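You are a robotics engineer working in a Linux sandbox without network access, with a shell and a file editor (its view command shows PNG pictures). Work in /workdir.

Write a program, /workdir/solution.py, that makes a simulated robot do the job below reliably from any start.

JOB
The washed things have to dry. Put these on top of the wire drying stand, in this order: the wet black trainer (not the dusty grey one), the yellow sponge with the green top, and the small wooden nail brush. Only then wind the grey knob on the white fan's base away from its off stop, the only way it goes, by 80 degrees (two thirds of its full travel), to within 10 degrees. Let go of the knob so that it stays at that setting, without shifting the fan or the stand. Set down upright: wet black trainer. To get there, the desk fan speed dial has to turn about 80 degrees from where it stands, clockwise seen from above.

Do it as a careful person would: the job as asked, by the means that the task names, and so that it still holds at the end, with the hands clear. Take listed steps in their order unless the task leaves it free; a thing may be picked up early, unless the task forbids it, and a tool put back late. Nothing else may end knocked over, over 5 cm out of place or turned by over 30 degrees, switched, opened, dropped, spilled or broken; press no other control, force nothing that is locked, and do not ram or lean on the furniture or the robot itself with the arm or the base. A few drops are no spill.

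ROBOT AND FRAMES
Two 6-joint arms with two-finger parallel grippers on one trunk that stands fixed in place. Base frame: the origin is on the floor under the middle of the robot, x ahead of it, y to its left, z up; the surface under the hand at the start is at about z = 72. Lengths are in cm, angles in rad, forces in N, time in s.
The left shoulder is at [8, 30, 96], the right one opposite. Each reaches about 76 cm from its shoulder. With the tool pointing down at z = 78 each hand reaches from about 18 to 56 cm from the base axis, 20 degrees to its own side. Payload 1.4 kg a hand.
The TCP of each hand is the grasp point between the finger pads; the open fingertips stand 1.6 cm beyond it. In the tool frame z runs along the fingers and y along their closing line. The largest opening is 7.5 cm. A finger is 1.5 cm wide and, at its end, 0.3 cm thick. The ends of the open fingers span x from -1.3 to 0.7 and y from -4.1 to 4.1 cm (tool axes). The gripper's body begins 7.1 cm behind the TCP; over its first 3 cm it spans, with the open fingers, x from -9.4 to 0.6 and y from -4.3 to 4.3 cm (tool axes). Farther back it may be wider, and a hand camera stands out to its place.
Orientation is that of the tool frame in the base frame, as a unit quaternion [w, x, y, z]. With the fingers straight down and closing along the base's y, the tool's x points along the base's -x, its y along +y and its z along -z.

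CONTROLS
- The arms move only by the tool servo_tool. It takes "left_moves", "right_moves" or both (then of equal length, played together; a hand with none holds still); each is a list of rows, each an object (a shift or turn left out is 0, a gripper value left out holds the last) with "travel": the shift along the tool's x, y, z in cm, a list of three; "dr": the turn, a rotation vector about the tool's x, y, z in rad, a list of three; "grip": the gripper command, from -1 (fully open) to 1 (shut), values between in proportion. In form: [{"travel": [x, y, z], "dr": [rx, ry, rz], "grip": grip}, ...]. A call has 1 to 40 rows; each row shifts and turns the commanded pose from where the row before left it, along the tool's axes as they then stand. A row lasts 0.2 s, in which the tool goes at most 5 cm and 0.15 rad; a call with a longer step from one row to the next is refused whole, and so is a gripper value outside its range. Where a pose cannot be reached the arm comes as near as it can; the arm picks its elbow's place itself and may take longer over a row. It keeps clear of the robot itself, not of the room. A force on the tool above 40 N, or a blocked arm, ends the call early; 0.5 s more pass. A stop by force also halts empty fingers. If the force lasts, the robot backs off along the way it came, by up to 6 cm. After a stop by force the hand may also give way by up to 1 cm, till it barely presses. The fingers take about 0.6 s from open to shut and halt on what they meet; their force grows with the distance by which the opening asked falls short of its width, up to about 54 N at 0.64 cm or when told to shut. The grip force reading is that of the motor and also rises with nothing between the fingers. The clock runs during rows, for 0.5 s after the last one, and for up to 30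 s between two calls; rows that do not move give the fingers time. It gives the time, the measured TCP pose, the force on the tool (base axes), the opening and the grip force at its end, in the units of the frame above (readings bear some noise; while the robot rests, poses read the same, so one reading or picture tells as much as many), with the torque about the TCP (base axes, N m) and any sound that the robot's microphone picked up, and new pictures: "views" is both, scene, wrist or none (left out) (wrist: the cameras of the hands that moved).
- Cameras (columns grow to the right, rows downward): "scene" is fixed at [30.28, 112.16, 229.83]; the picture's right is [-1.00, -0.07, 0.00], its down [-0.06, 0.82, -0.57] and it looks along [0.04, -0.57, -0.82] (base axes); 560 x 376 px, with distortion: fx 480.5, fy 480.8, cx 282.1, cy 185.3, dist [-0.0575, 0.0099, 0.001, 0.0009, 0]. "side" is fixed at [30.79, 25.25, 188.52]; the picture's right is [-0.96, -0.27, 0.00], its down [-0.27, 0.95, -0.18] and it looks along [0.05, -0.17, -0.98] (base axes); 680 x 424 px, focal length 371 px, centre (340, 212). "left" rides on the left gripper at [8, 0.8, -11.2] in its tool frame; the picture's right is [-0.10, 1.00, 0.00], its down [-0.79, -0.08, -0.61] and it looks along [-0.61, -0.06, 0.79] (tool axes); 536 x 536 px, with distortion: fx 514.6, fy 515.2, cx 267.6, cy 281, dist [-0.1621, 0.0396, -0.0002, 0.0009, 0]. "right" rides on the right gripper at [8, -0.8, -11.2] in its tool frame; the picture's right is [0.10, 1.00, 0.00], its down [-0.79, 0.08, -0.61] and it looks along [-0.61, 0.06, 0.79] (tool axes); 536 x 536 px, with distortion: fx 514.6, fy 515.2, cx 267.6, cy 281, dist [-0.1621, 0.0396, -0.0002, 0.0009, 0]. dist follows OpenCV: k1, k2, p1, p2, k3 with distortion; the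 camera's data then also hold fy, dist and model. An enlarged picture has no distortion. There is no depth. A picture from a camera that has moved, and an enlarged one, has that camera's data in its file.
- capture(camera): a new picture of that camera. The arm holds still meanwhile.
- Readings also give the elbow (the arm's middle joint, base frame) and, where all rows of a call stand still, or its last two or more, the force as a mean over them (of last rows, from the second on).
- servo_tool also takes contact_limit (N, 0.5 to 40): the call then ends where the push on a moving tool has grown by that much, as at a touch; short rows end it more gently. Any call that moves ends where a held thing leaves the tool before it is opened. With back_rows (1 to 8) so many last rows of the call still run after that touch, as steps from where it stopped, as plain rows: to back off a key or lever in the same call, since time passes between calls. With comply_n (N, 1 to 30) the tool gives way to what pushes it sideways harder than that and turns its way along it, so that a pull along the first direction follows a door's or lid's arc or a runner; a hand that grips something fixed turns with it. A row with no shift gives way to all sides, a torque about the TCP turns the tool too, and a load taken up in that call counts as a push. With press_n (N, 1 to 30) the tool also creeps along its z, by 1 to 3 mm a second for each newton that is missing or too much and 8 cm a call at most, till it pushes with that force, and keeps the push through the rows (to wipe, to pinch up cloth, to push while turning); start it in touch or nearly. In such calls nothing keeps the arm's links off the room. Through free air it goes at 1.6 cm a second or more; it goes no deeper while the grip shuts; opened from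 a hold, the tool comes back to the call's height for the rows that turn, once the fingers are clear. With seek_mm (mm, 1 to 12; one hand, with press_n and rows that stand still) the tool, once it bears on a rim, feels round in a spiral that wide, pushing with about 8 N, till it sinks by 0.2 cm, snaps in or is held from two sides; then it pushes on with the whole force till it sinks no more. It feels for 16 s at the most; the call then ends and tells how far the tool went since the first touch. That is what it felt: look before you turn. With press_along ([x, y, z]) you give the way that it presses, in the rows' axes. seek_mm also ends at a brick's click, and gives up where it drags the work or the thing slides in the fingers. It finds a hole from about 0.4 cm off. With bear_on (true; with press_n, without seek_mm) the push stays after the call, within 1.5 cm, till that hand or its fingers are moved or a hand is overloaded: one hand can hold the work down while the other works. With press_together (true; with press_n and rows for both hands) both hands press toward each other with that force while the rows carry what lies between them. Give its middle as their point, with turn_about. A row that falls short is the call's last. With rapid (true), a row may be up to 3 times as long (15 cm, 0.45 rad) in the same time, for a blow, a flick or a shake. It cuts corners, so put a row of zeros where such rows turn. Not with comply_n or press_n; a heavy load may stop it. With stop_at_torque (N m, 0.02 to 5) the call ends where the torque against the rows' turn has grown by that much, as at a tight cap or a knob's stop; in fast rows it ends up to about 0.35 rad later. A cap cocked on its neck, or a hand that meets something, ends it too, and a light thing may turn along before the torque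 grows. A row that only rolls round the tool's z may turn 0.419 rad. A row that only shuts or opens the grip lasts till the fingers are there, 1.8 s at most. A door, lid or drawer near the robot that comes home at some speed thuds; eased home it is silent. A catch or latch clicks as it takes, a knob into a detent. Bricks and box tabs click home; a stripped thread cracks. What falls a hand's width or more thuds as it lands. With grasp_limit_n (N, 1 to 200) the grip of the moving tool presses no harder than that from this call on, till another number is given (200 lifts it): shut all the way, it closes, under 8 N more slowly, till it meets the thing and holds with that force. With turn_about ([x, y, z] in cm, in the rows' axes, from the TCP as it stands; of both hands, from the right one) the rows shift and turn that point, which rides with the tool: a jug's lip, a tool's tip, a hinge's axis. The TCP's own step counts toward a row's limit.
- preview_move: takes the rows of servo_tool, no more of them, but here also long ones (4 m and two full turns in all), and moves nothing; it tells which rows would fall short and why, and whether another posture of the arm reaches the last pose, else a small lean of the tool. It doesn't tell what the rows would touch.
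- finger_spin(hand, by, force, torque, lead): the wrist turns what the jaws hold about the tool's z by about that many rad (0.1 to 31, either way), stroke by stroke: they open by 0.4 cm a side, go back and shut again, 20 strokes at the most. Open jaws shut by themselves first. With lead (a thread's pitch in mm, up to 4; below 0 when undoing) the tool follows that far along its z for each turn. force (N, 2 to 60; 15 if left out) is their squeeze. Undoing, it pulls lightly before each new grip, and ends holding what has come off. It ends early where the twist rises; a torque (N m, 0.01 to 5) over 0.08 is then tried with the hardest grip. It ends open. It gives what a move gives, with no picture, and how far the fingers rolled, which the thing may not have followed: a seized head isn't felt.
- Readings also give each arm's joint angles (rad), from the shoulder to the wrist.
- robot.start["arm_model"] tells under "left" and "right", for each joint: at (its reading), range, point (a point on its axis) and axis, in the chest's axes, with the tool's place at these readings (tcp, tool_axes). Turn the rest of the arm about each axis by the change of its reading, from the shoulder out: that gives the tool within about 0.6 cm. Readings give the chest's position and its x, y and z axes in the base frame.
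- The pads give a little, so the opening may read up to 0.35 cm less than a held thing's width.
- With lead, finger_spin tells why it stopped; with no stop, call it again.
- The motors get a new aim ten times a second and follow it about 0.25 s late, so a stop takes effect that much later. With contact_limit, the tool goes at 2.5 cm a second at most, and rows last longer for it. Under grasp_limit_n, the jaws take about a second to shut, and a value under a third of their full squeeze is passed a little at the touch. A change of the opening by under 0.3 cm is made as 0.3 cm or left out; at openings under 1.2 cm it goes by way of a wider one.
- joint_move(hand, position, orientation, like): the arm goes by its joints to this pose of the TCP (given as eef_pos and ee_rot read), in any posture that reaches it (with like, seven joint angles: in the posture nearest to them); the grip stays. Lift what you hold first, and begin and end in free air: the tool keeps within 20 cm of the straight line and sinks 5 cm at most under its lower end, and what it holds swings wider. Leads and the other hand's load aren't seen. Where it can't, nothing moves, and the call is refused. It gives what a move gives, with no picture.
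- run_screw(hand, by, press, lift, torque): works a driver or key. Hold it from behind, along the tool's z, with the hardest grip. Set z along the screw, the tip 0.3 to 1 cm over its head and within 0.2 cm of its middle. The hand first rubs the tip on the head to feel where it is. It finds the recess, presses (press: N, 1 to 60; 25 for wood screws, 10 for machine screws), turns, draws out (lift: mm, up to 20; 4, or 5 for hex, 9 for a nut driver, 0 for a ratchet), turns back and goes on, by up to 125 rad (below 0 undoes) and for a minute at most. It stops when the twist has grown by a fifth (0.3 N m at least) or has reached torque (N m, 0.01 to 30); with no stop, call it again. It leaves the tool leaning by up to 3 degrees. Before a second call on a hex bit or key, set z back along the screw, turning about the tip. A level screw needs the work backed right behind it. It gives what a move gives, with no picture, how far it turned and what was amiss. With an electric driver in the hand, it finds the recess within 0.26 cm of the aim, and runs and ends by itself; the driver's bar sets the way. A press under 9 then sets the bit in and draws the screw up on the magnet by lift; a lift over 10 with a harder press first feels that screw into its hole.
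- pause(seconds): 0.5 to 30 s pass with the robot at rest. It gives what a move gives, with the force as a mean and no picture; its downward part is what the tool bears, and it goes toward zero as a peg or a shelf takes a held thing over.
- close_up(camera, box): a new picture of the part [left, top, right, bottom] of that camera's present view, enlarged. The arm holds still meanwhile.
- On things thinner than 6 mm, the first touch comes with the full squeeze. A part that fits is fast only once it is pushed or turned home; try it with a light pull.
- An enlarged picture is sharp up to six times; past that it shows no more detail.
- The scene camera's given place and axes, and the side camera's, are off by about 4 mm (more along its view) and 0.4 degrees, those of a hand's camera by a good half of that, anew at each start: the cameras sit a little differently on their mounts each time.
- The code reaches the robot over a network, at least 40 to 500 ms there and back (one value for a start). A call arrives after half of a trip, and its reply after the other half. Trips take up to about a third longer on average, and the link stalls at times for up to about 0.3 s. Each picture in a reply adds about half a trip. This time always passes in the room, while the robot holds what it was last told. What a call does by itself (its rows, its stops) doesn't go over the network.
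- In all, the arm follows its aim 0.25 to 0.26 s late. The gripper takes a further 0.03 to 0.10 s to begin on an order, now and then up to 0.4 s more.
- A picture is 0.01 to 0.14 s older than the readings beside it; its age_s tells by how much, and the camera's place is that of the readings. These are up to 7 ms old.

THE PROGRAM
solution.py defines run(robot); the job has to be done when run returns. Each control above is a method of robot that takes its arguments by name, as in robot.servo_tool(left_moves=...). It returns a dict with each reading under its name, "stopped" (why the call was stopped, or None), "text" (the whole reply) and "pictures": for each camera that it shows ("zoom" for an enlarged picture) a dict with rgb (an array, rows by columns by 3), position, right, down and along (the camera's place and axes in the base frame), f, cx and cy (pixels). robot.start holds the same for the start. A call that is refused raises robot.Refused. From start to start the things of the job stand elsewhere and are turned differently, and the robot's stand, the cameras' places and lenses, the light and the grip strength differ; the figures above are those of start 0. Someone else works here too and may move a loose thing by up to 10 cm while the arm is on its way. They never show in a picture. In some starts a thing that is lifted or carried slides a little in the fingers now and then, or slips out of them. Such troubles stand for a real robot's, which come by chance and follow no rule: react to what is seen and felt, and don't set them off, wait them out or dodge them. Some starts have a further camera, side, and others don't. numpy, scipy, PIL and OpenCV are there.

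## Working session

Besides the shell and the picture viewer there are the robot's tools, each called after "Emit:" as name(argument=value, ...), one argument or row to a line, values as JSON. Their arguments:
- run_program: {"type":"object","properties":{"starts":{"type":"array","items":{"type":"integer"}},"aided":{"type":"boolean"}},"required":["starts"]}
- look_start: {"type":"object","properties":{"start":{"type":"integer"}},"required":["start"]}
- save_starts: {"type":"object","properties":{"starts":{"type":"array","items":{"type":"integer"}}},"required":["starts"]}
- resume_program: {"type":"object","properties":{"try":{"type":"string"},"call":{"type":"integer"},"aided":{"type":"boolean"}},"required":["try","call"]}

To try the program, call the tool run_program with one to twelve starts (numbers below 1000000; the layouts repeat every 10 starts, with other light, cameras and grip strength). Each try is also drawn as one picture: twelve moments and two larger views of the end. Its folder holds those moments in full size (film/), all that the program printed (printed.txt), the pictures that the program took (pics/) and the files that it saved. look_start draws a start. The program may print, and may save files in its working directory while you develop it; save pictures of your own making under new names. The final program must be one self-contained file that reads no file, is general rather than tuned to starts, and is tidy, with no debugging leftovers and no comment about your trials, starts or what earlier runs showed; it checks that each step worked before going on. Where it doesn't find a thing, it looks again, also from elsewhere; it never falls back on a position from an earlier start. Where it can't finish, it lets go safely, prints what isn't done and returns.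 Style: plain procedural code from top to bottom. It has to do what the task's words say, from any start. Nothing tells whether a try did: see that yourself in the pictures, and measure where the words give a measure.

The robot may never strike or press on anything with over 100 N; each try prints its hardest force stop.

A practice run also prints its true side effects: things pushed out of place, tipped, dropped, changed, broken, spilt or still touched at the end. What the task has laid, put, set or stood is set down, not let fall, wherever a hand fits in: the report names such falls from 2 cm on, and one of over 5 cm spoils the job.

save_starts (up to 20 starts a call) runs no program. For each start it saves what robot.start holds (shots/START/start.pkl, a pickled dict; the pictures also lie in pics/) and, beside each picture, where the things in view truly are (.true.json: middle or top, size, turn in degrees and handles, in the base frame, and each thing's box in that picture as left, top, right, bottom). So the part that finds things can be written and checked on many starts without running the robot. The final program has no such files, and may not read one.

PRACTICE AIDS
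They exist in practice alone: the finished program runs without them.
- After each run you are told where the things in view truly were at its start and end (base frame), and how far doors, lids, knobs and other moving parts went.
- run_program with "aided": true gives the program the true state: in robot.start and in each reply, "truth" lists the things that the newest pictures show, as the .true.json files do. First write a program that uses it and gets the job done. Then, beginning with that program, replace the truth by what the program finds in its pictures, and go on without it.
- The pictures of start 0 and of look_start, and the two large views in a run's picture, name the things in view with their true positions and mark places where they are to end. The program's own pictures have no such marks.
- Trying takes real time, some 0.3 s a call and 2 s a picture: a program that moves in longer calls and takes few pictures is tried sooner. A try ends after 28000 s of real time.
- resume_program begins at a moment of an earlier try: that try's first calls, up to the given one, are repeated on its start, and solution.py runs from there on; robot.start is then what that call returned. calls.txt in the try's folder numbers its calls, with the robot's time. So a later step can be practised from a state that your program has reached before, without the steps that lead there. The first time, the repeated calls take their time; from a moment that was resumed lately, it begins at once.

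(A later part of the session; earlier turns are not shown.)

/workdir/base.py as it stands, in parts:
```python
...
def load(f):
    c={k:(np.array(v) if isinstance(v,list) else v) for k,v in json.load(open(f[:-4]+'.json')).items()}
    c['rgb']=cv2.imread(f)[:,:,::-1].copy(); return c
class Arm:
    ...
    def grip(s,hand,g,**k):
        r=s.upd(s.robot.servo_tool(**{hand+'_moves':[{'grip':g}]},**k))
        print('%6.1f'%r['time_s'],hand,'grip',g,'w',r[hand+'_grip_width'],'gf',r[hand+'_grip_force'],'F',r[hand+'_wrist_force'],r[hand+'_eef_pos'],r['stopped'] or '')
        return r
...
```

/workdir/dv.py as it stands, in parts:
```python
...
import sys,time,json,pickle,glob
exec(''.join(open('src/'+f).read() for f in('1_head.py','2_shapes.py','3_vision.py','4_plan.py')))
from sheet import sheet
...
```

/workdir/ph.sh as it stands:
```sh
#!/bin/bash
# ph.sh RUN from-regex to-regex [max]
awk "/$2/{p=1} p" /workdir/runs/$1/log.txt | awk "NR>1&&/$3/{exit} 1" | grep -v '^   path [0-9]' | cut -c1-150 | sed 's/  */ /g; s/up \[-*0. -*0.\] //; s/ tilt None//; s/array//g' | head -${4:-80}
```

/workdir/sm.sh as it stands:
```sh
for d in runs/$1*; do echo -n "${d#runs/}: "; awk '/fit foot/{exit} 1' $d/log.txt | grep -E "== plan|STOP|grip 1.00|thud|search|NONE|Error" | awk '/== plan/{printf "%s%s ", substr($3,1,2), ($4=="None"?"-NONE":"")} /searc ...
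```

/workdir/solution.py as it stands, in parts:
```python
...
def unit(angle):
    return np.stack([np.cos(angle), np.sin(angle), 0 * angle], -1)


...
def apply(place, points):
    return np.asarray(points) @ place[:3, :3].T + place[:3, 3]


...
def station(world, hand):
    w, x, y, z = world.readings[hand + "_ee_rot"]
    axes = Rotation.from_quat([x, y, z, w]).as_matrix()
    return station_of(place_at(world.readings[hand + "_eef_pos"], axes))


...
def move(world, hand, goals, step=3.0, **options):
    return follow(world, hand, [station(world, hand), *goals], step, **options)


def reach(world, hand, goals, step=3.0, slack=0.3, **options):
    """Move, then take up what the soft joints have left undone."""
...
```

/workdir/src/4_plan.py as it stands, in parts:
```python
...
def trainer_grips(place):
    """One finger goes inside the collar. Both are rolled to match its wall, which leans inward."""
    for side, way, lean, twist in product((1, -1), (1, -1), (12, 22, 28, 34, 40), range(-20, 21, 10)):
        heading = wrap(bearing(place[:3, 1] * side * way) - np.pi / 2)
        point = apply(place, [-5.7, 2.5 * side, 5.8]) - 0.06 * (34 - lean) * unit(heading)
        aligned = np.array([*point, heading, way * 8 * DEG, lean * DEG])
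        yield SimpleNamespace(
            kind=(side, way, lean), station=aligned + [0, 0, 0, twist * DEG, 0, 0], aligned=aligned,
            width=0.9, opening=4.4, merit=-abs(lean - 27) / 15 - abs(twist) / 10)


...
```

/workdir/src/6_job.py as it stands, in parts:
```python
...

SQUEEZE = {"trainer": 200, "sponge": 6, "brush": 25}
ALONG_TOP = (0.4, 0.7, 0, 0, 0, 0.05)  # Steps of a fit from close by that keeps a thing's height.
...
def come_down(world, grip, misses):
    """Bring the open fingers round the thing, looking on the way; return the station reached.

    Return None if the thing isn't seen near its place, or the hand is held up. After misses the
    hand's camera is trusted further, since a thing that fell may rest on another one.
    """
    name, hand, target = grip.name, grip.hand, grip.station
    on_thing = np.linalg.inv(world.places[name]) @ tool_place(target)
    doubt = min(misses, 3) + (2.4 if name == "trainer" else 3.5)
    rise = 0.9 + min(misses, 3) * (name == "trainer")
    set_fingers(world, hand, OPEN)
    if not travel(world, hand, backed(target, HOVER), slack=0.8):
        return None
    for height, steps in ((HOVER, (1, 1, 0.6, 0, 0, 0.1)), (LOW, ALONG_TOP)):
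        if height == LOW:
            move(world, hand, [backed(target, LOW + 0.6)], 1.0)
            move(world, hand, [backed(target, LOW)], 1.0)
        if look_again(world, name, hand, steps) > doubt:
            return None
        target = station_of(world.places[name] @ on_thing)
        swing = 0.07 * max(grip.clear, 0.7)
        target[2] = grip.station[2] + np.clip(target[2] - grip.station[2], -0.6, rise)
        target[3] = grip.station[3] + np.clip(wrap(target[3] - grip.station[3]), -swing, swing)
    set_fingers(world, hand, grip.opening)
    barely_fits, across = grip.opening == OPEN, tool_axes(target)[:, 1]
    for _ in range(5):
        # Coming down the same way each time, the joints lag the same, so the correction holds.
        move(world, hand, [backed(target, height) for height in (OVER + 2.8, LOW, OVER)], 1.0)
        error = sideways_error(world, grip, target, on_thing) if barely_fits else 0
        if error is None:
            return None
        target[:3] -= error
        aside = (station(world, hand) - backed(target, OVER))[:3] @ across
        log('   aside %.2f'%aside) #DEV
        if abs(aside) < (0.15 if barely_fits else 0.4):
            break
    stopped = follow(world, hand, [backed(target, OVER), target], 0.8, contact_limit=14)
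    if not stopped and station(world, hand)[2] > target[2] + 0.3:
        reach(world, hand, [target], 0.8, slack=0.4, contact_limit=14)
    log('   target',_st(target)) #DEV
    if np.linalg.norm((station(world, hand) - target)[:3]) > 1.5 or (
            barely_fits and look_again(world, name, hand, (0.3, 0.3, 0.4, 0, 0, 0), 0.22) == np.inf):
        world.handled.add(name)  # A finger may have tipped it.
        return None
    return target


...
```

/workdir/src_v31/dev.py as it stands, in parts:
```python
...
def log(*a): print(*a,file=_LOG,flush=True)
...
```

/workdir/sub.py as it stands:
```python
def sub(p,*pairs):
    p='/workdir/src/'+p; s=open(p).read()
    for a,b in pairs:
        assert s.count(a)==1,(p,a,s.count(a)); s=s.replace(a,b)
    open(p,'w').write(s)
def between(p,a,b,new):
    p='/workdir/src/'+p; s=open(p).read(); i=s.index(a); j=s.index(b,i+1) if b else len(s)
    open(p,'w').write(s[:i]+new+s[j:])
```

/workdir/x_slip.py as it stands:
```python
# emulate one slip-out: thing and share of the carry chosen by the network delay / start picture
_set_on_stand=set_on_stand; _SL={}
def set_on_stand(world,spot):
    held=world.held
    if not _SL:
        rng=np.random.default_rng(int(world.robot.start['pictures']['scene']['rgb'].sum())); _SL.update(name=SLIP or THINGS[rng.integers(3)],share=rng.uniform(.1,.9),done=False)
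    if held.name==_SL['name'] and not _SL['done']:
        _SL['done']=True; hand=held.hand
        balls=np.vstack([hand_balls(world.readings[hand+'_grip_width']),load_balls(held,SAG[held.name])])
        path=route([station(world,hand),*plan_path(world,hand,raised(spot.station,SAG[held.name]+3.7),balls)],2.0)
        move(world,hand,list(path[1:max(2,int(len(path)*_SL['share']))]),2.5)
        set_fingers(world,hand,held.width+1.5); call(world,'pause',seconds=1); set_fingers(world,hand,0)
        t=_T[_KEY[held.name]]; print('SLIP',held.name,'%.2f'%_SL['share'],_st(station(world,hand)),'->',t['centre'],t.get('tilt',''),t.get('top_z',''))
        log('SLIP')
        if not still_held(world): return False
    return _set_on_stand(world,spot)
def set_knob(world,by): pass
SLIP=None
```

```bash
cd /workdir && ./ph.sh 041_start122 '== plan brush' 'fit foot' 100
```

```text
== plan brush ('right', '35.1 0.7 74.3 10.9 0.0 28.0', '4.4', '->', '53.6 -2.8 87.1 32.1 0.0 28.0', '15.4')
 181.9 r n1 grip -1.00 21.1 -32.9 100.0 -10.5 0.2 16.0 w 7.5 F [1 1 1] 
 186.5 r n15 31.6 0.2 83.0 11.5 0.2 27.6 w 7.5 F [-1 -2 2] 
 187.6 r n1 32.2 0.3 82.7 11.0 0.0 27.7 w 7.5 F [-3 -3 0] 
 fit brush #20 q 0.97 moved 0.9 err [-0.4 -0.3 -0.1 -1.5] tilt 0
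 189.9 r n4 34.5 1.5 80.2 10.3 0.1 28.4 w 7.5 F [-2 -2 2] 
 191.0 r n1 34.8 1.5 79.5 10.2 0.2 28.3 w 7.5 F [-4 -4 0] 
 fit brush #21 q 0.97 moved 0.1 err [-0.4 -0.2 -0.1 -1.3] tilt 0
 193.4 r n1 grip -0.65 35.1 1.7 79.5 10.5 0.3 28.7 w 6.3 F [0 1 1] 
 195.5 r n6 34.9 1.4 78.2 10.4 0.0 28.0 w 6.3 F [-1 1 2] 
 aside -0.15
 197.8 r n5 34.8 1.5 74.6 10.4 0.1 28.1 w 6.3 F [ 0 -2 2] 
 198.8 r n1 34.7 1.3 74.0 10.5 -0.5 27.6 w 6.3 F [-1 -1 2] 
 target 34.8 1.6 74.2 10.7 0.0 28.0
 201.8 r n1 grip 1.00 34.7 1.4 74.0 11.0 -0.2 27.6 w 3.55 F [-2 -2 2] 
 202.9 r n1 grip 1.00 34.7 1.4 74.0 10.9 -0.2 27.6 w 3.55 F [-2 -2 1] 
 truth nail brush [34.9, 1.4, 77.6] 12.0 2 
 205.0 r n6 34.4 1.1 78.1 10.9 -1.3 26.4 w 3.55 F [-1 0 -2] 
 truth nail brush [35.4, 2.0, 79.1] 11.0 0 
 206.2 r n2 34.9 1.7 79.5 10.7 0.1 28.0 w 3.55 F [ 2 2 -3] 
 truth nail brush [38.7, -3.0, 73.7] 18.0 180 
 210.6 r n15 38.2 0.7 87.1 17.7 0.4 28.4 w 0.0 F [-1 -2 0] STOP stopped in row 5 (right hand): the held thing left the tool; the commanded 
 211.6 r n1 grip 1.00 38.2 0.7 87.1 17.7 0.4 28.4 w 0.0 F [-1 0 0] 
 216.0 r n15 20.9 -33.2 99.9 -10.3 -0.1 14.7 w 0.0 F [-1 2 -5] 
 search brush #23 q 0.65 (([38.9, -3.7, 72. ]), ([0., 0., 1.])) err [ 0.2 -0.7 0. -1.8] tilt 180
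== plan brush ('left', '37.5 -4.1 74.3 16.2 0.0 35.0', '3.6', '->', '52.3 -1.2 87.1 -65.5 0.0 35.0', '14.6')
 245.4 l n1 grip -1.00 20.6 33.1 100.4 10.1 0.1 15.1 w 7.5 F [ 1 0 -1] 
 250.1 l n16 34.0 -5.0 83.1 16.0 -0.3 34.6 w 7.5 F [-3 7 0] 
 fit brush #24 q 0.58 moved 2.1 err [-0.4 0.8 -1. 1.7] tilt 180
 252.9 l n5 36.1 -3.3 79.8 19.7 0.0 35.1 w 7.5 F [-1 1 0] 
 254.1 l n2 37.1 -2.7 79.0 19.9 -0.5 35.5 w 7.5 F [0 0 2] 
 fit brush #25 q 0.56 moved 0.3 err [-0.2 0.7 -1. 2.5] tilt 180
 256.2 l n1 grip -0.65 37.2 -2.7 78.9 20.0 -0.6 35.6 w 6.21 F [ 0 -1 1] 
 258.7 l n8 37.0 -2.8 77.7 20.5 -0.0 35.2 w 6.21 F [-1 1 2] 
 aside 0.02
 261.0 l n5 37.0 -2.9 73.8 20.5 0.3 35.1 w 6.21 F [-2 1 3] 
 target 37.1 -2.8 73.7 20.5 0.0 35.0
 truth nail brush [38.7, -2.7, 73.7] 17.0 180 
 263.8 l n1 grip 1.00 37.0 -2.8 73.6 20.5 0.3 35.1 w 3.57 F [-1 0 1] 
 265.4 l n1 grip 1.00 37.0 -2.8 73.6 20.5 0.3 35.1 w 3.55 F [-1 0 1] 
 truth nail brush [38.2, -2.1, 77.3] 17.0 178 
 267.4 l n6 36.6 -2.1 77.4 20.4 2.1 34.7 w 3.55 F [ 0 1 -3] 
 truth nail brush [38.6, -2.8, 79.0] 17.0 180 
 268.7 l n2 37.0 -2.8 79.0 20.4 0.0 34.8 w 3.55 F [-1 0 -2] 
 truth nail brush [52.9, -4.1, 93.6] -68.0 176 
 275.3 l n20 52.3 -1.1 93.0 -65.0 -0.0 36.2 w 3.55 F [-12 4 -3] 
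 truth nail brush [53.1, -4.1, 92.7] -69.0 176 
 276.6 l n2 52.4 -1.2 92.2 -65.8 -0.0 35.4 w 3.55 F [ 1 -1 1] 
 fit stand #27 q 0.78 moved 0.4 err [-0.1 -0.6 0. -0.3] tilt 0
 truth nail brush [53.2, -4.1, 86.6] -69.0 176 
 282.7 l n20 PRESS 52.5 -1.3 86.1 -65.8 0.0 35.4 w 3.55 F [ 5 -3 2] 
 truth nail brush [53.5, -4.4, 86.6] -69.0 176 
 285.2 l n8 PRESS 52.8 -1.6 86.0 -65.8 0.5 36.3 w 3.55 F [ 2 -1 4] 
 286.2 l n1 52.8 -1.6 86.0 -65.8 0.5 36.3 w 3.55 F [-1 0 2] 
 287.3 l n1 52.8 -1.5 86.0 -65.9 0.4 36.3 w 3.55 F [-6 2 0] 
 truth nail brush [53.2, -4.2, 86.6] -69.0 176 
 288.3 l n1 52.5 -1.4 86.0 -65.9 -0.0 35.7 w 3.55 F [-6 3 -1] 
 truth nail brush [53.1, -4.2, 86.7] -69.0 177 
 289.3 l n1 52.4 -1.3 86.1 -65.9 -0.3 35.3 w 3.55 F [-5 2 -2] 
 truth nail brush [52.9, -4.0, 86.8] -69.0 177 
 290.4 l n1 52.2 -1.1 86.3 -65.8 -0.7 34.7 w 3.55 F [-6 2 -3] 
 truth nail brush [52.9, -4.0, 86.5] -69.0 180 
 291.6 l n1 grip -0.36 52.3 -1.3 86.4 -66.0 -0.4 34.8 w 5.06 F [-2 2 -2] 
 293.7 l n6 52.4 -1.2 90.0 -65.9 -0.9 34.4 w 5.06 F [ 0 -1 -3] 
 294.7 l n1 grip -0.36 52.4 -1.3 90.0 -65.9 -0.9 34.4 w 5.06 F [ 1 0 -2] 
 297.4 l n9 51.1 1.9 95.7 -65.7 0.8 35.7 w 5.06 F [ 6 -4 1] 
 fit brush #28 q 0.25 moved 1.6 err [-0.8 2.8 0. 5.5] tilt 180
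 303.1 l n16 21.4 33.5 100.7 9.6 -0.0 15.3 w 5.06 F [ 1 -2 2] 
 fit brush #30 q 0.63 moved 2.0 err [ 0.1 -0.3 0. -0.1] tilt 180
 fit trainer #32 q 0.72 up [ 0. -0.] moved 0.3 err [-1.1 -0.6 0. 2.5] tilt 0
 fit sponge #34 q 0.83 up [ 0. -0.] moved 0.1 err [-0.2 -0.8 -0. 0.2]
 fit brush #36 q 0.63 moved 0.1 err [ 0.1 -0.3 0. -0.9] tilt 180
 310.0 r n1 grip -1.00 21.1 -33.2 100.1 -9.8 -0.1 15.1 w 7.44 F [-1 0 0] 
 314.8 r n16 59.1 -22.3 85.1 -44.2 0.6 20.0 w 7.44 F [-16 -4 -1] 
```

```bash
cd /workdir && cat > tg.py <<'EOF'
import re,glob,sys,numpy as np,pickle
np.set_printoptions(suppress=True)
rows=[]
for d in sorted(sum([glob.glob('runs/%s*'%a) for a in sys.argv[1:]],[])):
    try: L=open(d+'/log.txt').read().split('\n'); R=pickle.load(open(d+'/rec.pkl','rb'))
    except Exception: continue
    if not R or 'wet trainer' not in R[0]['T']: continue
    t=R[0]['T']['wet trainer']; c=np.array(t['centre']); yaw=t.get('yaw',0); name=None; last=None; stop=False; done=False
    for i,l in enumerate(L):
        if l.startswith('== plan'):
            name=l.split()[2]; stop=False; done=False
        m=re.match(r'\s+truth wet trainer \[(.*?)\] (\S+)',l)
        if m and not (i+1<len(L) and 'grip 1.00' in L[i+1]): c=np.array(eval(m[1])); yaw=float(m[2])
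        m=re.match(r'\s*([\d.]+) ([lr]) n(\d+) (grip \S+|PRESS|) (\S+ \S+ \S+ \S+ \S+ \S+) w (\S+) F \[(.*?)\](.*)',l)
        if m and name=='trainer' and not done:
            s=np.array(m[5].split(),float)
            if m[4]=='grip 1.00' and last is not None and c[2]<78:
                ws=[float(x.split(' w ')[1].split()[0]) for x in L[i:i+12] if ' w ' in x][:4]
                a=np.radians(yaw); r=last[:2]-c[:2]; x=r@[np.cos(a),np.sin(a)]; y=r@[-np.sin(a),np.cos(a)]
                rel=(last[3]-yaw+180)%360-180
                print('%-14s x %5.1f y %5.1f z %4.1f rel %5.0f roll %3.0f lean %3.0f'%(d[5:],x,y,last[2]-72,rel,last[4],last[5]),'STOP' if stop else '    ',ws,F)
                done=True
            last=s; F=m[7]; stop|='STOP' in m[8]
EOF
python3 tg.py 02[4-9] 03 04 | sort -k3 -n | cut -c1-130
```

```text
038_start113   x  -7.2 y  -2.4 z  7.3 rel   180 roll   8 lean  41      [0.71, 0.7, 0.68, 0.68] -4  0  5
038_start115   x  -7.2 y  -3.1 z  6.4 rel  -179 roll   8 lean  40      [0.61, 0.61, 0.61, 0.61] 3 0 0
031_start101   x  -7.0 y  -2.4 z  6.5 rel     1 roll  -8 lean  28      [0.62, 0.62, 0.62, 0.62] -1 -1  8
041_start113   x  -7.0 y  -2.7 z  6.7 rel  -180 roll   8 lean  41      [0.72, 0.71, 0.7, 0.7] 4 0 2
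031_start99    x  -6.9 y  -2.8 z  6.0 rel  -178 roll   8 lean  40      [0.68, 0.68, 0.68, 0.68] 1 0 2
038_start107   x  -6.9 y   1.8 z  6.8 rel  -179 roll  -8 lean  41      [0.92, 0.92, 0.89, 0.89] 0 0 4
038_start119   x  -6.9 y   2.9 z  6.8 rel   179 roll  -8 lean  40      [1.03, 0.94, 0.92, 0.92] -4  0  3
024_start83    x  -6.7 y  -2.9 z  6.8 rel  -180 roll   8 lean  40      [0.72, 0.72, 0.69, 0.69] -2 -1  3
024_start93    x  -6.7 y  -3.1 z  6.7 rel  -180 roll   8 lean  40      [0.72, 0.72, 0.68, 0.68] -3  0  3
031_start103   x  -6.7 y  -2.6 z  6.9 rel   180 roll   8 lean  40      [0.72, 0.71, 0.7, 0.7] 0 0 2
031_start104   x  -6.7 y  -2.3 z  6.5 rel    -2 roll  -8 lean  22      [0.6, 0.6, 0.6, 0.6] -1  2  4
038_start111   x  -6.7 y   2.1 z  6.2 rel     6 roll   8 lean  34      [0.84, 0.84, 0.8, 0.8] -1  1  2
041_start123   x  -6.7 y  -2.7 z  7.0 rel  -180 roll   8 lean  40      [0.71, 0.71, 0.69, 0.69] 0 0 2
025_start96    x  -6.6 y   2.0 z  6.8 rel  -180 roll  -8 lean  40      [0.94, 0.92, 0.92, 0.92] 0 0 1
031_start106   x  -6.6 y  -2.8 z  6.6 rel  -180 roll   8 lean  40      [0.65, 0.65, 0.65, 0.65] -7 -2  2
038_start114   x  -6.6 y  -2.3 z  6.8 rel    20 roll  -8 lean  22      [0.58, 0.54, 0.54, 0.54] 0 3 2
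041_start124   x  -6.6 y   2.1 z  6.9 rel    20 roll   8 lean  13      [1.12, 0.9, 0.87, 0.87] -2 -1  2
041_start125   x  -6.6 y  -3.3 z  5.6 rel  -179 roll   8 lean  40      [0.65, 0.65, 0.65, 0.65]  1 -1  1
041_start127   x  -6.6 y  -2.8 z  6.6 rel  -179 roll   8 lean  40      [0.7, 0.7, 0.67, 0.67] -1  0  2
024_start94    x  -6.5 y   2.2 z  6.1 rel    18 roll   8 lean  12      [1.08, 0.95, 0.9, 0.9] 1 0 2
024_start97    x  -6.5 y  -2.9 z  6.5 rel  -179 roll   8 lean  40      [0.67, 0.67, 0.67, 0.67] 0 0 3
041_start114   x  -6.5 y  -2.3 z  7.0 rel    20 roll  -8 lean  22      [0.58, 0.54, 0.54, 0.54] -1  1  2
041_start121   x  -6.5 y  -2.1 z  6.9 rel    -1 roll  -8 lean  29 STOP [0.55, 0.51, 0.51, 0.51] -1  0  0
041_start126   x  -6.5 y  -2.7 z  6.4 rel  -180 roll   8 lean  40      [0.66, 0.66, 0.66, 0.66] -6 -3  2
031_start107   x  -6.4 y  -2.8 z  6.6 rel  -179 roll   8 lean  40      [0.66, 0.66, 0.66, 0.66] -1  0  2
024_start91    x  -6.3 y  -2.2 z  6.3 rel     3 roll  -8 lean  29      [0.92, 0.78, 0.75, 0.75] -4 -2 17
025_start94    x  -6.3 y   2.1 z  6.2 rel    19 roll   8 lean  12      [1.1, 0.89, 0.88, 0.88] 2 0 2
024_start95    x  -6.2 y  -3.6 z  6.2 rel  -179 roll   8 lean  40      [0.6, 0.58, 0.58, 0.58] -3 -1  3
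024_start96    x  -6.2 y   2.2 z  6.3 rel  -179 roll  -8 lean  34      [0.94, 0.92, 0.92, 0.92] -6 -1  0
024_start98    x  -6.2 y   3.1 z  6.4 rel    -3 roll   8 lean  28      [0.84, 0.82, 0.82, 0.82]  0 -1  2
031_start105   x  -6.2 y   2.1 z  6.0 rel   180 roll  -8 lean  34      [0.93, 0.93, 0.93, 0.93] 1 1 2
038_start104   x  -6.2 y   2.1 z  6.8 rel    18 roll   8 lean  13      [0.88, 0.86, 0.86, 0.86]  0 -1  3
038_start116   x  -6.2 y   2.3 z  6.4 rel   177 roll  -8 lean  28      [0.95, 0.94, 0.94, 0.94] -5  0  2
038_start118   x  -6.2 y   2.6 z  6.4 rel    -2 roll   8 lean  28      [0.87, 0.85, 0.85, 0.85] -1 -2  3
025_start98    x  -6.0 y   3.1 z  6.1 rel    -3 roll   8 lean  28      [0.82, 0.81, 0.8, 0.8] -1 -1  1
031_start102   x  -5.8 y   0.8 z  7.2 rel    24 roll   9 lean  28      [1.53, 0.94, 0.92, 0.92] 2 2 4
031_start108   x  -5.8 y   2.8 z  5.8 rel    -0 roll   8 lean  28      [0.84, 0.84, 0.84, 0.84]  0 -1  2
041_start120   x  -5.8 y   3.0 z  6.5 rel    -2 roll   8 lean  28      [0.87, 0.83, 0.83, 0.83] 0 2 2
024_start86    x  -5.7 y   2.2 z  6.6 rel   178 roll  -8 lean  28      [0.88, 0.88, 0.88, 0.88] -4 -1  1
031_start100   x  -5.6 y   2.1 z  6.2 rel    10 roll   8 lean  28      [1.05, 0.95, 0.88, 0.88] -2  0  2
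024_start90    x  -5.5 y   2.2 z  5.9 rel    10 roll   7 lean  28      [0.92, 0.81, 0.81, 0.81] -3 -3  2
025_start80    x  -5.5 y  -2.4 z  6.0 rel    10 roll  -8 lean  28      [0.68, 0.68, 0.68, 0.68] 0 0 1
024_start92    x  -5.4 y   1.4 z  6.7 rel    20 roll   9 lean  28      [1.38, 0.86, 0.83, 0.83] -4 -1  3
024_start80    x  -5.3 y  -2.5 z  5.9 rel    22 roll  -8 lean  28      [0.72, 0.72, 0.72, 0.68] 0 0 0
041_start122   x  -5.3 y   2.0 z  6.2 rel    22 roll   8 lean  28      [1.39, 0.8, 0.8, 0.8] 0 0 2
038_start112   x  -5.1 y   1.7 z  6.3 rel    19 roll   8 lean  28      [1.3, 0.79, 0.76, 0.76] -1  0  3
```

```bash
cd /workdir && cp -r src src_v32 && python3 - <<'EOF'
from sub import *
sub('4_plan.py',("point = apply(place, [-5.7, 2.5 * side, 5.8]) - 0.06 * (34 - lean) * unit(heading)","point = apply(place, [-5.45, 2.5 * side, 5.8]) - 0.075 * (32 - lean) * unit(heading)"))
sub('6_job.py',('''    rise = 0.9 + min(misses, 3) * (name == "trainer")
''','''    rise = 0.4 + min(misses, 3) * (1.0 if name == "trainer" else 0.3)
'''),("np.clip(target[2] - grip.station[2], -0.6, rise)","np.clip(target[2] - grip.station[2], 0, rise)"),
('''    if not stopped and station(world, hand)[2] > target[2] + 0.3:
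        reach(world, hand, [target], 0.8, slack=0.4, contact_limit=14)
''','''    if not stopped and station(world, hand)[2] > target[2] + 0.5 and world.readings[hand + "_wrist_force"][2] < 7:
        move(world, hand, [target], 0.8, contact_limit=14)
'''),('"brush": 25}','"brush": 10}'))
EOF
./build.sh dev && grep -n '"brush": 10' solution.py
```

```text
1391 solution.py
1019:SQUEEZE = {"trainer": 200, "sponge": 6, "brush": 10}
```

Emit:
run_program(
  starts=[71,122],
  aided=true,
)

```text
start 71: the program ran to its end; ended at 294 s after 145 calls; force stops 0; side effects: none; picture: runs/042_start71/film.png
truly, at the start (base frame, cm): wet trainer middle [33.0, 32.4, 77.5], turned -66.0 degrees; wire drying stand top [58.2, 3.7, 84.8], turned -93.0 degrees; sponge middle [34.2, -17.0, 73.6]; nail brush middle [38.3, 10.6, 73.7], turned 118.0 degrees; desk fan speed dial middle [61.3, -28.2, 76.7], turned to 0.0 degrees (shut 0.0, open 120.0); desk fan vanes middle [63.5, -30.0, 98.5], turned to -0.6 degrees (shut 0.0, open 180.0); desk fan middle [66.7, -32.6, 91.9], turned -129.0 degrees; wire drying stand middle [58.2, 3.7, 78.4], turned -93.0 degrees
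truly, at the end (base frame, cm): wet trainer middle [57.3, 11.4, 90.3], turned -31.0 degrees; wire drying stand top [58.2, 3.7, 84.8], turned -93.0 degrees; sponge middle [63.2, -6.3, 86.4]; nail brush middle [51.1, -3.1, 86.5], turned 110.0 degrees; desk fan speed dial middle [61.3, -28.2, 76.7], turned to 78.8 degrees (shut 0.0, open 120.0); desk fan vanes middle [63.5, -30.0, 98.5], turned to 97069.0 degrees (shut 0.0, open 180.0)
truly, parts that move: desk fan speed dial turns from 0 (shut) to 120 (open) degrees: 0 at the start, 0 to 78.8 on the way, 78.8 at the end; desk fan vanes turns from 0 (shut) to 180 (open) degrees: -0.6 at the start, -0.6 to 97069 on the way, 97069 at the end
Done: trainer, sponge and brush are on the stand, and the knob is set.

start 122: the program ran to its end; ended at 349 s after 149 calls; force stops 0; side effects: none; picture: runs/042_start122/film.png
truly, at the start (base frame, cm): wet trainer middle [42.0, 41.7, 77.5], turned -95.0 degrees; wire drying stand top [60.4, 4.9, 84.8], turned -96.0 degrees; sponge middle [46.3, -22.0, 73.6]; nail brush middle [35.2, 1.8, 73.7], turned 12.0 degrees; desk fan speed dial middle [66.3, -28.2, 76.7], turned to 0.0 degrees (shut 0.0, open 120.0); desk fan vanes middle [68.5, -30.0, 98.5], turned to -0.6 degrees (shut 0.0, open 180.0); desk fan middle [71.7, -32.6, 91.9], turned -129.0 degrees; wire drying stand middle [60.4, 4.9, 78.4], turned -96.0 degrees
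truly, at the end (base frame, cm): wet trainer middle [60.4, 13.8, 90.3], turned -22.0 degrees; wire drying stand top [60.4, 4.9, 84.8], turned -96.0 degrees; sponge middle [65.6, -4.9, 86.4]; nail brush middle [53.5, -2.4, 86.5], turned 34.0 degrees; desk fan speed dial middle [66.3, -28.1, 76.7], turned to 79.4 degrees (shut 0.0, open 120.0)
truly, parts that move: desk fan speed dial turns from 0 (shut) to 120 (open) degrees: 0 at the start, 0 to 79.4 on the way, 79.4 at the end; desk fan vanes turns from 0 (shut) to 180 (open) degrees: -0.6 at the start, -0.6 to 76698.4 on the way, 76698.4 at the end
Done: trainer, sponge and brush are on the stand, and the knob is set.
```

```bash
cd /workdir && ./sm.sh 042; ./ph.sh 042_start71 '== plan brush' 'fit foot' 45;  ./ph.sh 042_start122 '== plan brush' 'fit foot' 25
```

```text
042_start122: sf.88 ss.83 st.67 ss.77 sb.68 tr (1.22) (0.74) sp (5.25) (0.0) br (3.57) |0.2/0.0|78.9/79.4
042_start71: sf.78 ss.85 st.58 ss.68 sb.73 tr (0.84) (0.84) sp (5.36) (0.0) br (3.75) |-2.0/0.0|77.0/78.8
== plan brush ('left', '37.9 12.2 74.5 -62.1 15.0 28.0', '2.0', '->', '50.8 -2.8 87.1 -67.3 7.5 28.0', '13.0')
 154.7 l n1 grip -1.00 20.7 33.0 100.3 10.2 0.1 15.4 w 7.5 F [ 1 -1 1] 
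 158.6 l n13 34.1 13.9 83.0 -61.5 14.8 28.0 w 7.5 F [-2 3 1] 
 fit brush #19 q 0.96 moved 2.3 err [-0.1 -1.3 1.6 0.7] tilt 0
 160.6 l n5 35.9 10.1 80.9 -62.3 14.5 28.0 w 7.5 F [-3 2 1] 
 161.4 l n1 36.3 9.9 80.1 -61.2 15.1 27.9 w 7.5 F [-1 1 2] 
 fit brush #20 q 0.95 moved 0.5 err [-0.5 -1.1 1.6 1.3] tilt 0
 162.7 l n1 grip -0.65 36.2 9.9 80.1 -61.1 15.3 27.7 w 6.2 F [-2 2 1] 
 164.7 l n7 36.0 10.3 78.8 -60.6 15.0 27.8 w 6.2 F [-3 1 2] 
 aside -0.10
 166.8 l n5 36.9 10.7 75.3 -60.5 15.0 28.0 w 6.2 F [-5 3 7] 
 target 37.0 10.7 74.9 -60.7 15.0 28.0
 truth nail brush [38.0, 10.5, 73.7] 118.0 0 
 169.9 l n1 grip 1.00 37.2 10.5 75.2 -60.2 15.3 28.7 w 3.75 F [-2 0 2] 
 truth nail brush [36.2, 10.6, 77.6] 117.0 2 
 171.7 l n6 35.4 10.4 79.3 -61.4 14.0 26.7 w 3.75 F [ 1 0 -4] 
 truth nail brush [51.2, -2.9, 91.1] 112.0 7 
 176.5 l n16 50.8 -2.7 92.8 -67.1 8.4 28.5 w 3.75 F [-13 8 -5] 
 truth nail brush [51.3, -2.9, 90.2] 112.0 7 
 177.5 l n2 50.8 -2.8 91.9 -67.2 7.9 27.7 w 3.75 F [-11 8 -4] 
 fit stand #22 q 0.82 moved 0.2 err [ 0.4 -0.9 0. 0.7] tilt 0
 truth nail brush [51.6, -3.1, 86.7] 111.0 6 
 182.7 l n20 PRESS 51.0 -3.1 88.3 -67.1 8.1 28.4 w 3.72 F [ 3 -2 4] 
 truth nail brush [51.7, -3.2, 86.6] 111.0 5 
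 184.9 l n8 PRESS 51.1 -3.1 88.3 -67.1 8.4 29.0 w 3.72 F [ 5 -4 4] 
 185.7 l n1 51.1 -3.1 88.3 -67.1 8.4 29.0 w 3.72 F [-2 0 1] 
 truth nail brush [51.5, -3.1, 86.7] 111.0 6 
 186.5 l n1 51.0 -3.0 88.3 -67.1 8.0 28.5 w 3.72 F [-6 4 -2] 
 truth nail brush [51.5, -3.0, 87.2] 111.0 6 
 187.3 l n1 50.9 -2.9 88.8 -67.1 7.9 28.1 w 3.72 F [-8 5 -2] 
 truth nail brush [51.1, -3.1, 86.5] 110.0 0 
 188.3 l n1 grip -0.36 50.9 -3.0 88.8 -67.1 7.9 28.3 w 5.12 F [-4 2 -1] 
 190.3 l n6 50.5 -3.1 93.3 -67.1 8.0 28.8 w 5.12 F [-11 9 -4] 
 191.1 l n1 grip -0.36 50.6 -3.1 93.5 -67.2 8.0 28.8 w 5.12 F [-3 2 -1] 
 193.1 l n7 48.7 -1.2 96.4 -67.3 7.5 27.1 w 5.12 F [ 3 -2 0] 
 fit brush #23 q 0.82 moved 1.4 err [ 0.7 -2.2 0. -2.1] tilt 0
 197.8 l n17 21.1 33.4 100.3 9.9 -0.3 15.5 w 5.12 F [3 1 4] 
 fit brush #25 q 0.76 moved 2.4 err [0.5 0. 0. 0.3] tilt 0
 fit trainer #27 q 0.66 up [ 0. -0.] moved 0.4 err [ 0.4 -0.2 0. -1.4] tilt 0
 fit sponge #29 q 0.75 up [ 0. -0.] moved 0.1 err [ 0.6 -0.1 -0. -0.8]
 fit brush #31 q 0.76 moved 0.1 err [0.4 0.1 0. 0.1] tilt 0
 201.1 r n1 grip -1.00 21.0 -32.9 99.9 -10.1 0.6 15.8 w 7.5 F [1 2 0] 
 205.3 r n15 54.8 -21.6 85.0 -42.8 0.2 19.5 w 7.5 F [-11 -3 -2] 
 206.1 r n1 55.0 -21.7 84.5 -43.6 -0.4 19.9 w 7.5 F [-7 -3 -1] 
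== plan brush ('right', '35.1 0.7 74.3 10.9 0.0 28.0', '4.4', '->', '53.6 -2.8 87.1 32.1 0.0 28.0', '15.4')
 183.2 r n1 grip -1.00 21.0 -32.8 100.1 -10.6 0.3 16.0 w 7.5 F [0 1 1] 
 187.8 r n15 31.5 0.0 83.0 11.6 0.4 27.0 w 7.5 F [-2 -5 1] 
 188.8 r n1 32.3 0.3 82.8 11.0 -0.0 28.3 w 7.5 F [-3 -3 0] 
 fit brush #20 q 0.97 moved 1.0 err [-0.5 -0.2 -0. -1.2] tilt 0
 191.1 r n4 34.3 1.5 80.3 10.3 -0.1 28.5 w 7.5 F [-4 -6 0] 
 192.3 r n1 34.6 1.5 79.4 10.6 -0.1 27.8 w 7.5 F [-3 -4 1] 
 fit brush #21 q 0.96 moved 0.2 err [-0.3 -0.2 -0. -1.3] tilt 0
 194.4 r n1 grip -0.65 34.7 1.6 79.5 10.9 -0.1 28.0 w 6.3 F [-2 -2 1] 
 196.4 r n6 35.0 1.8 78.5 10.9 0.2 28.3 w 6.3 F [-3 -2 2] 
 aside 0.19
 198.8 r n5 35.3 2.0 74.8 10.7 0.5 28.6 w 6.3 F [1 0 2] 
 target 34.9 1.6 74.3 10.7 0.0 28.0
 truth nail brush [35.1, 2.2, 73.7] 12.0 0 
 202.1 r n1 grip 1.00 35.2 2.0 74.7 10.7 0.6 28.5 w 3.57 F [ 0 -1 2] 
 truth nail brush [34.2, 1.1, 77.0] 12.0 3 
 203.9 r n5 34.4 0.9 78.1 10.7 -1.1 26.5 w 3.57 F [ 1 1 -5] 
 truth nail brush [34.8, 1.8, 78.6] 12.0 1 
 205.3 r n2 35.0 1.6 79.6 10.8 -0.2 27.6 w 3.57 F [ 3 6 -3] 
 truth nail brush [53.2, -2.6, 91.9] 32.0 2 
 209.7 r n15 53.4 -2.9 93.0 31.5 0.2 29.3 w 3.57 F [-12 -6 -4] 
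 truth nail brush [53.6, -2.4, 90.8] 33.0 2 
 211.0 r n2 53.7 -2.7 91.8 32.5 -0.0 28.2 w 3.57 F [-2 -2 -2] 
 fit stand #23 q 0.78 moved 0.6 err [-0.1 -0.6 0. -0.8] tilt 0
 truth nail brush [54.0, -2.1, 86.6] 33.0 1 
```

```bash
cd /workdir && python3 - <<'EOF'
from sub import *
sub('6_job.py',("rise = 0.4 + min(misses, 3)","rise = 0.6 + min(misses, 3)"))
EOF
./build.sh dev x_slip.py
```

```text
1409 solution.py
```

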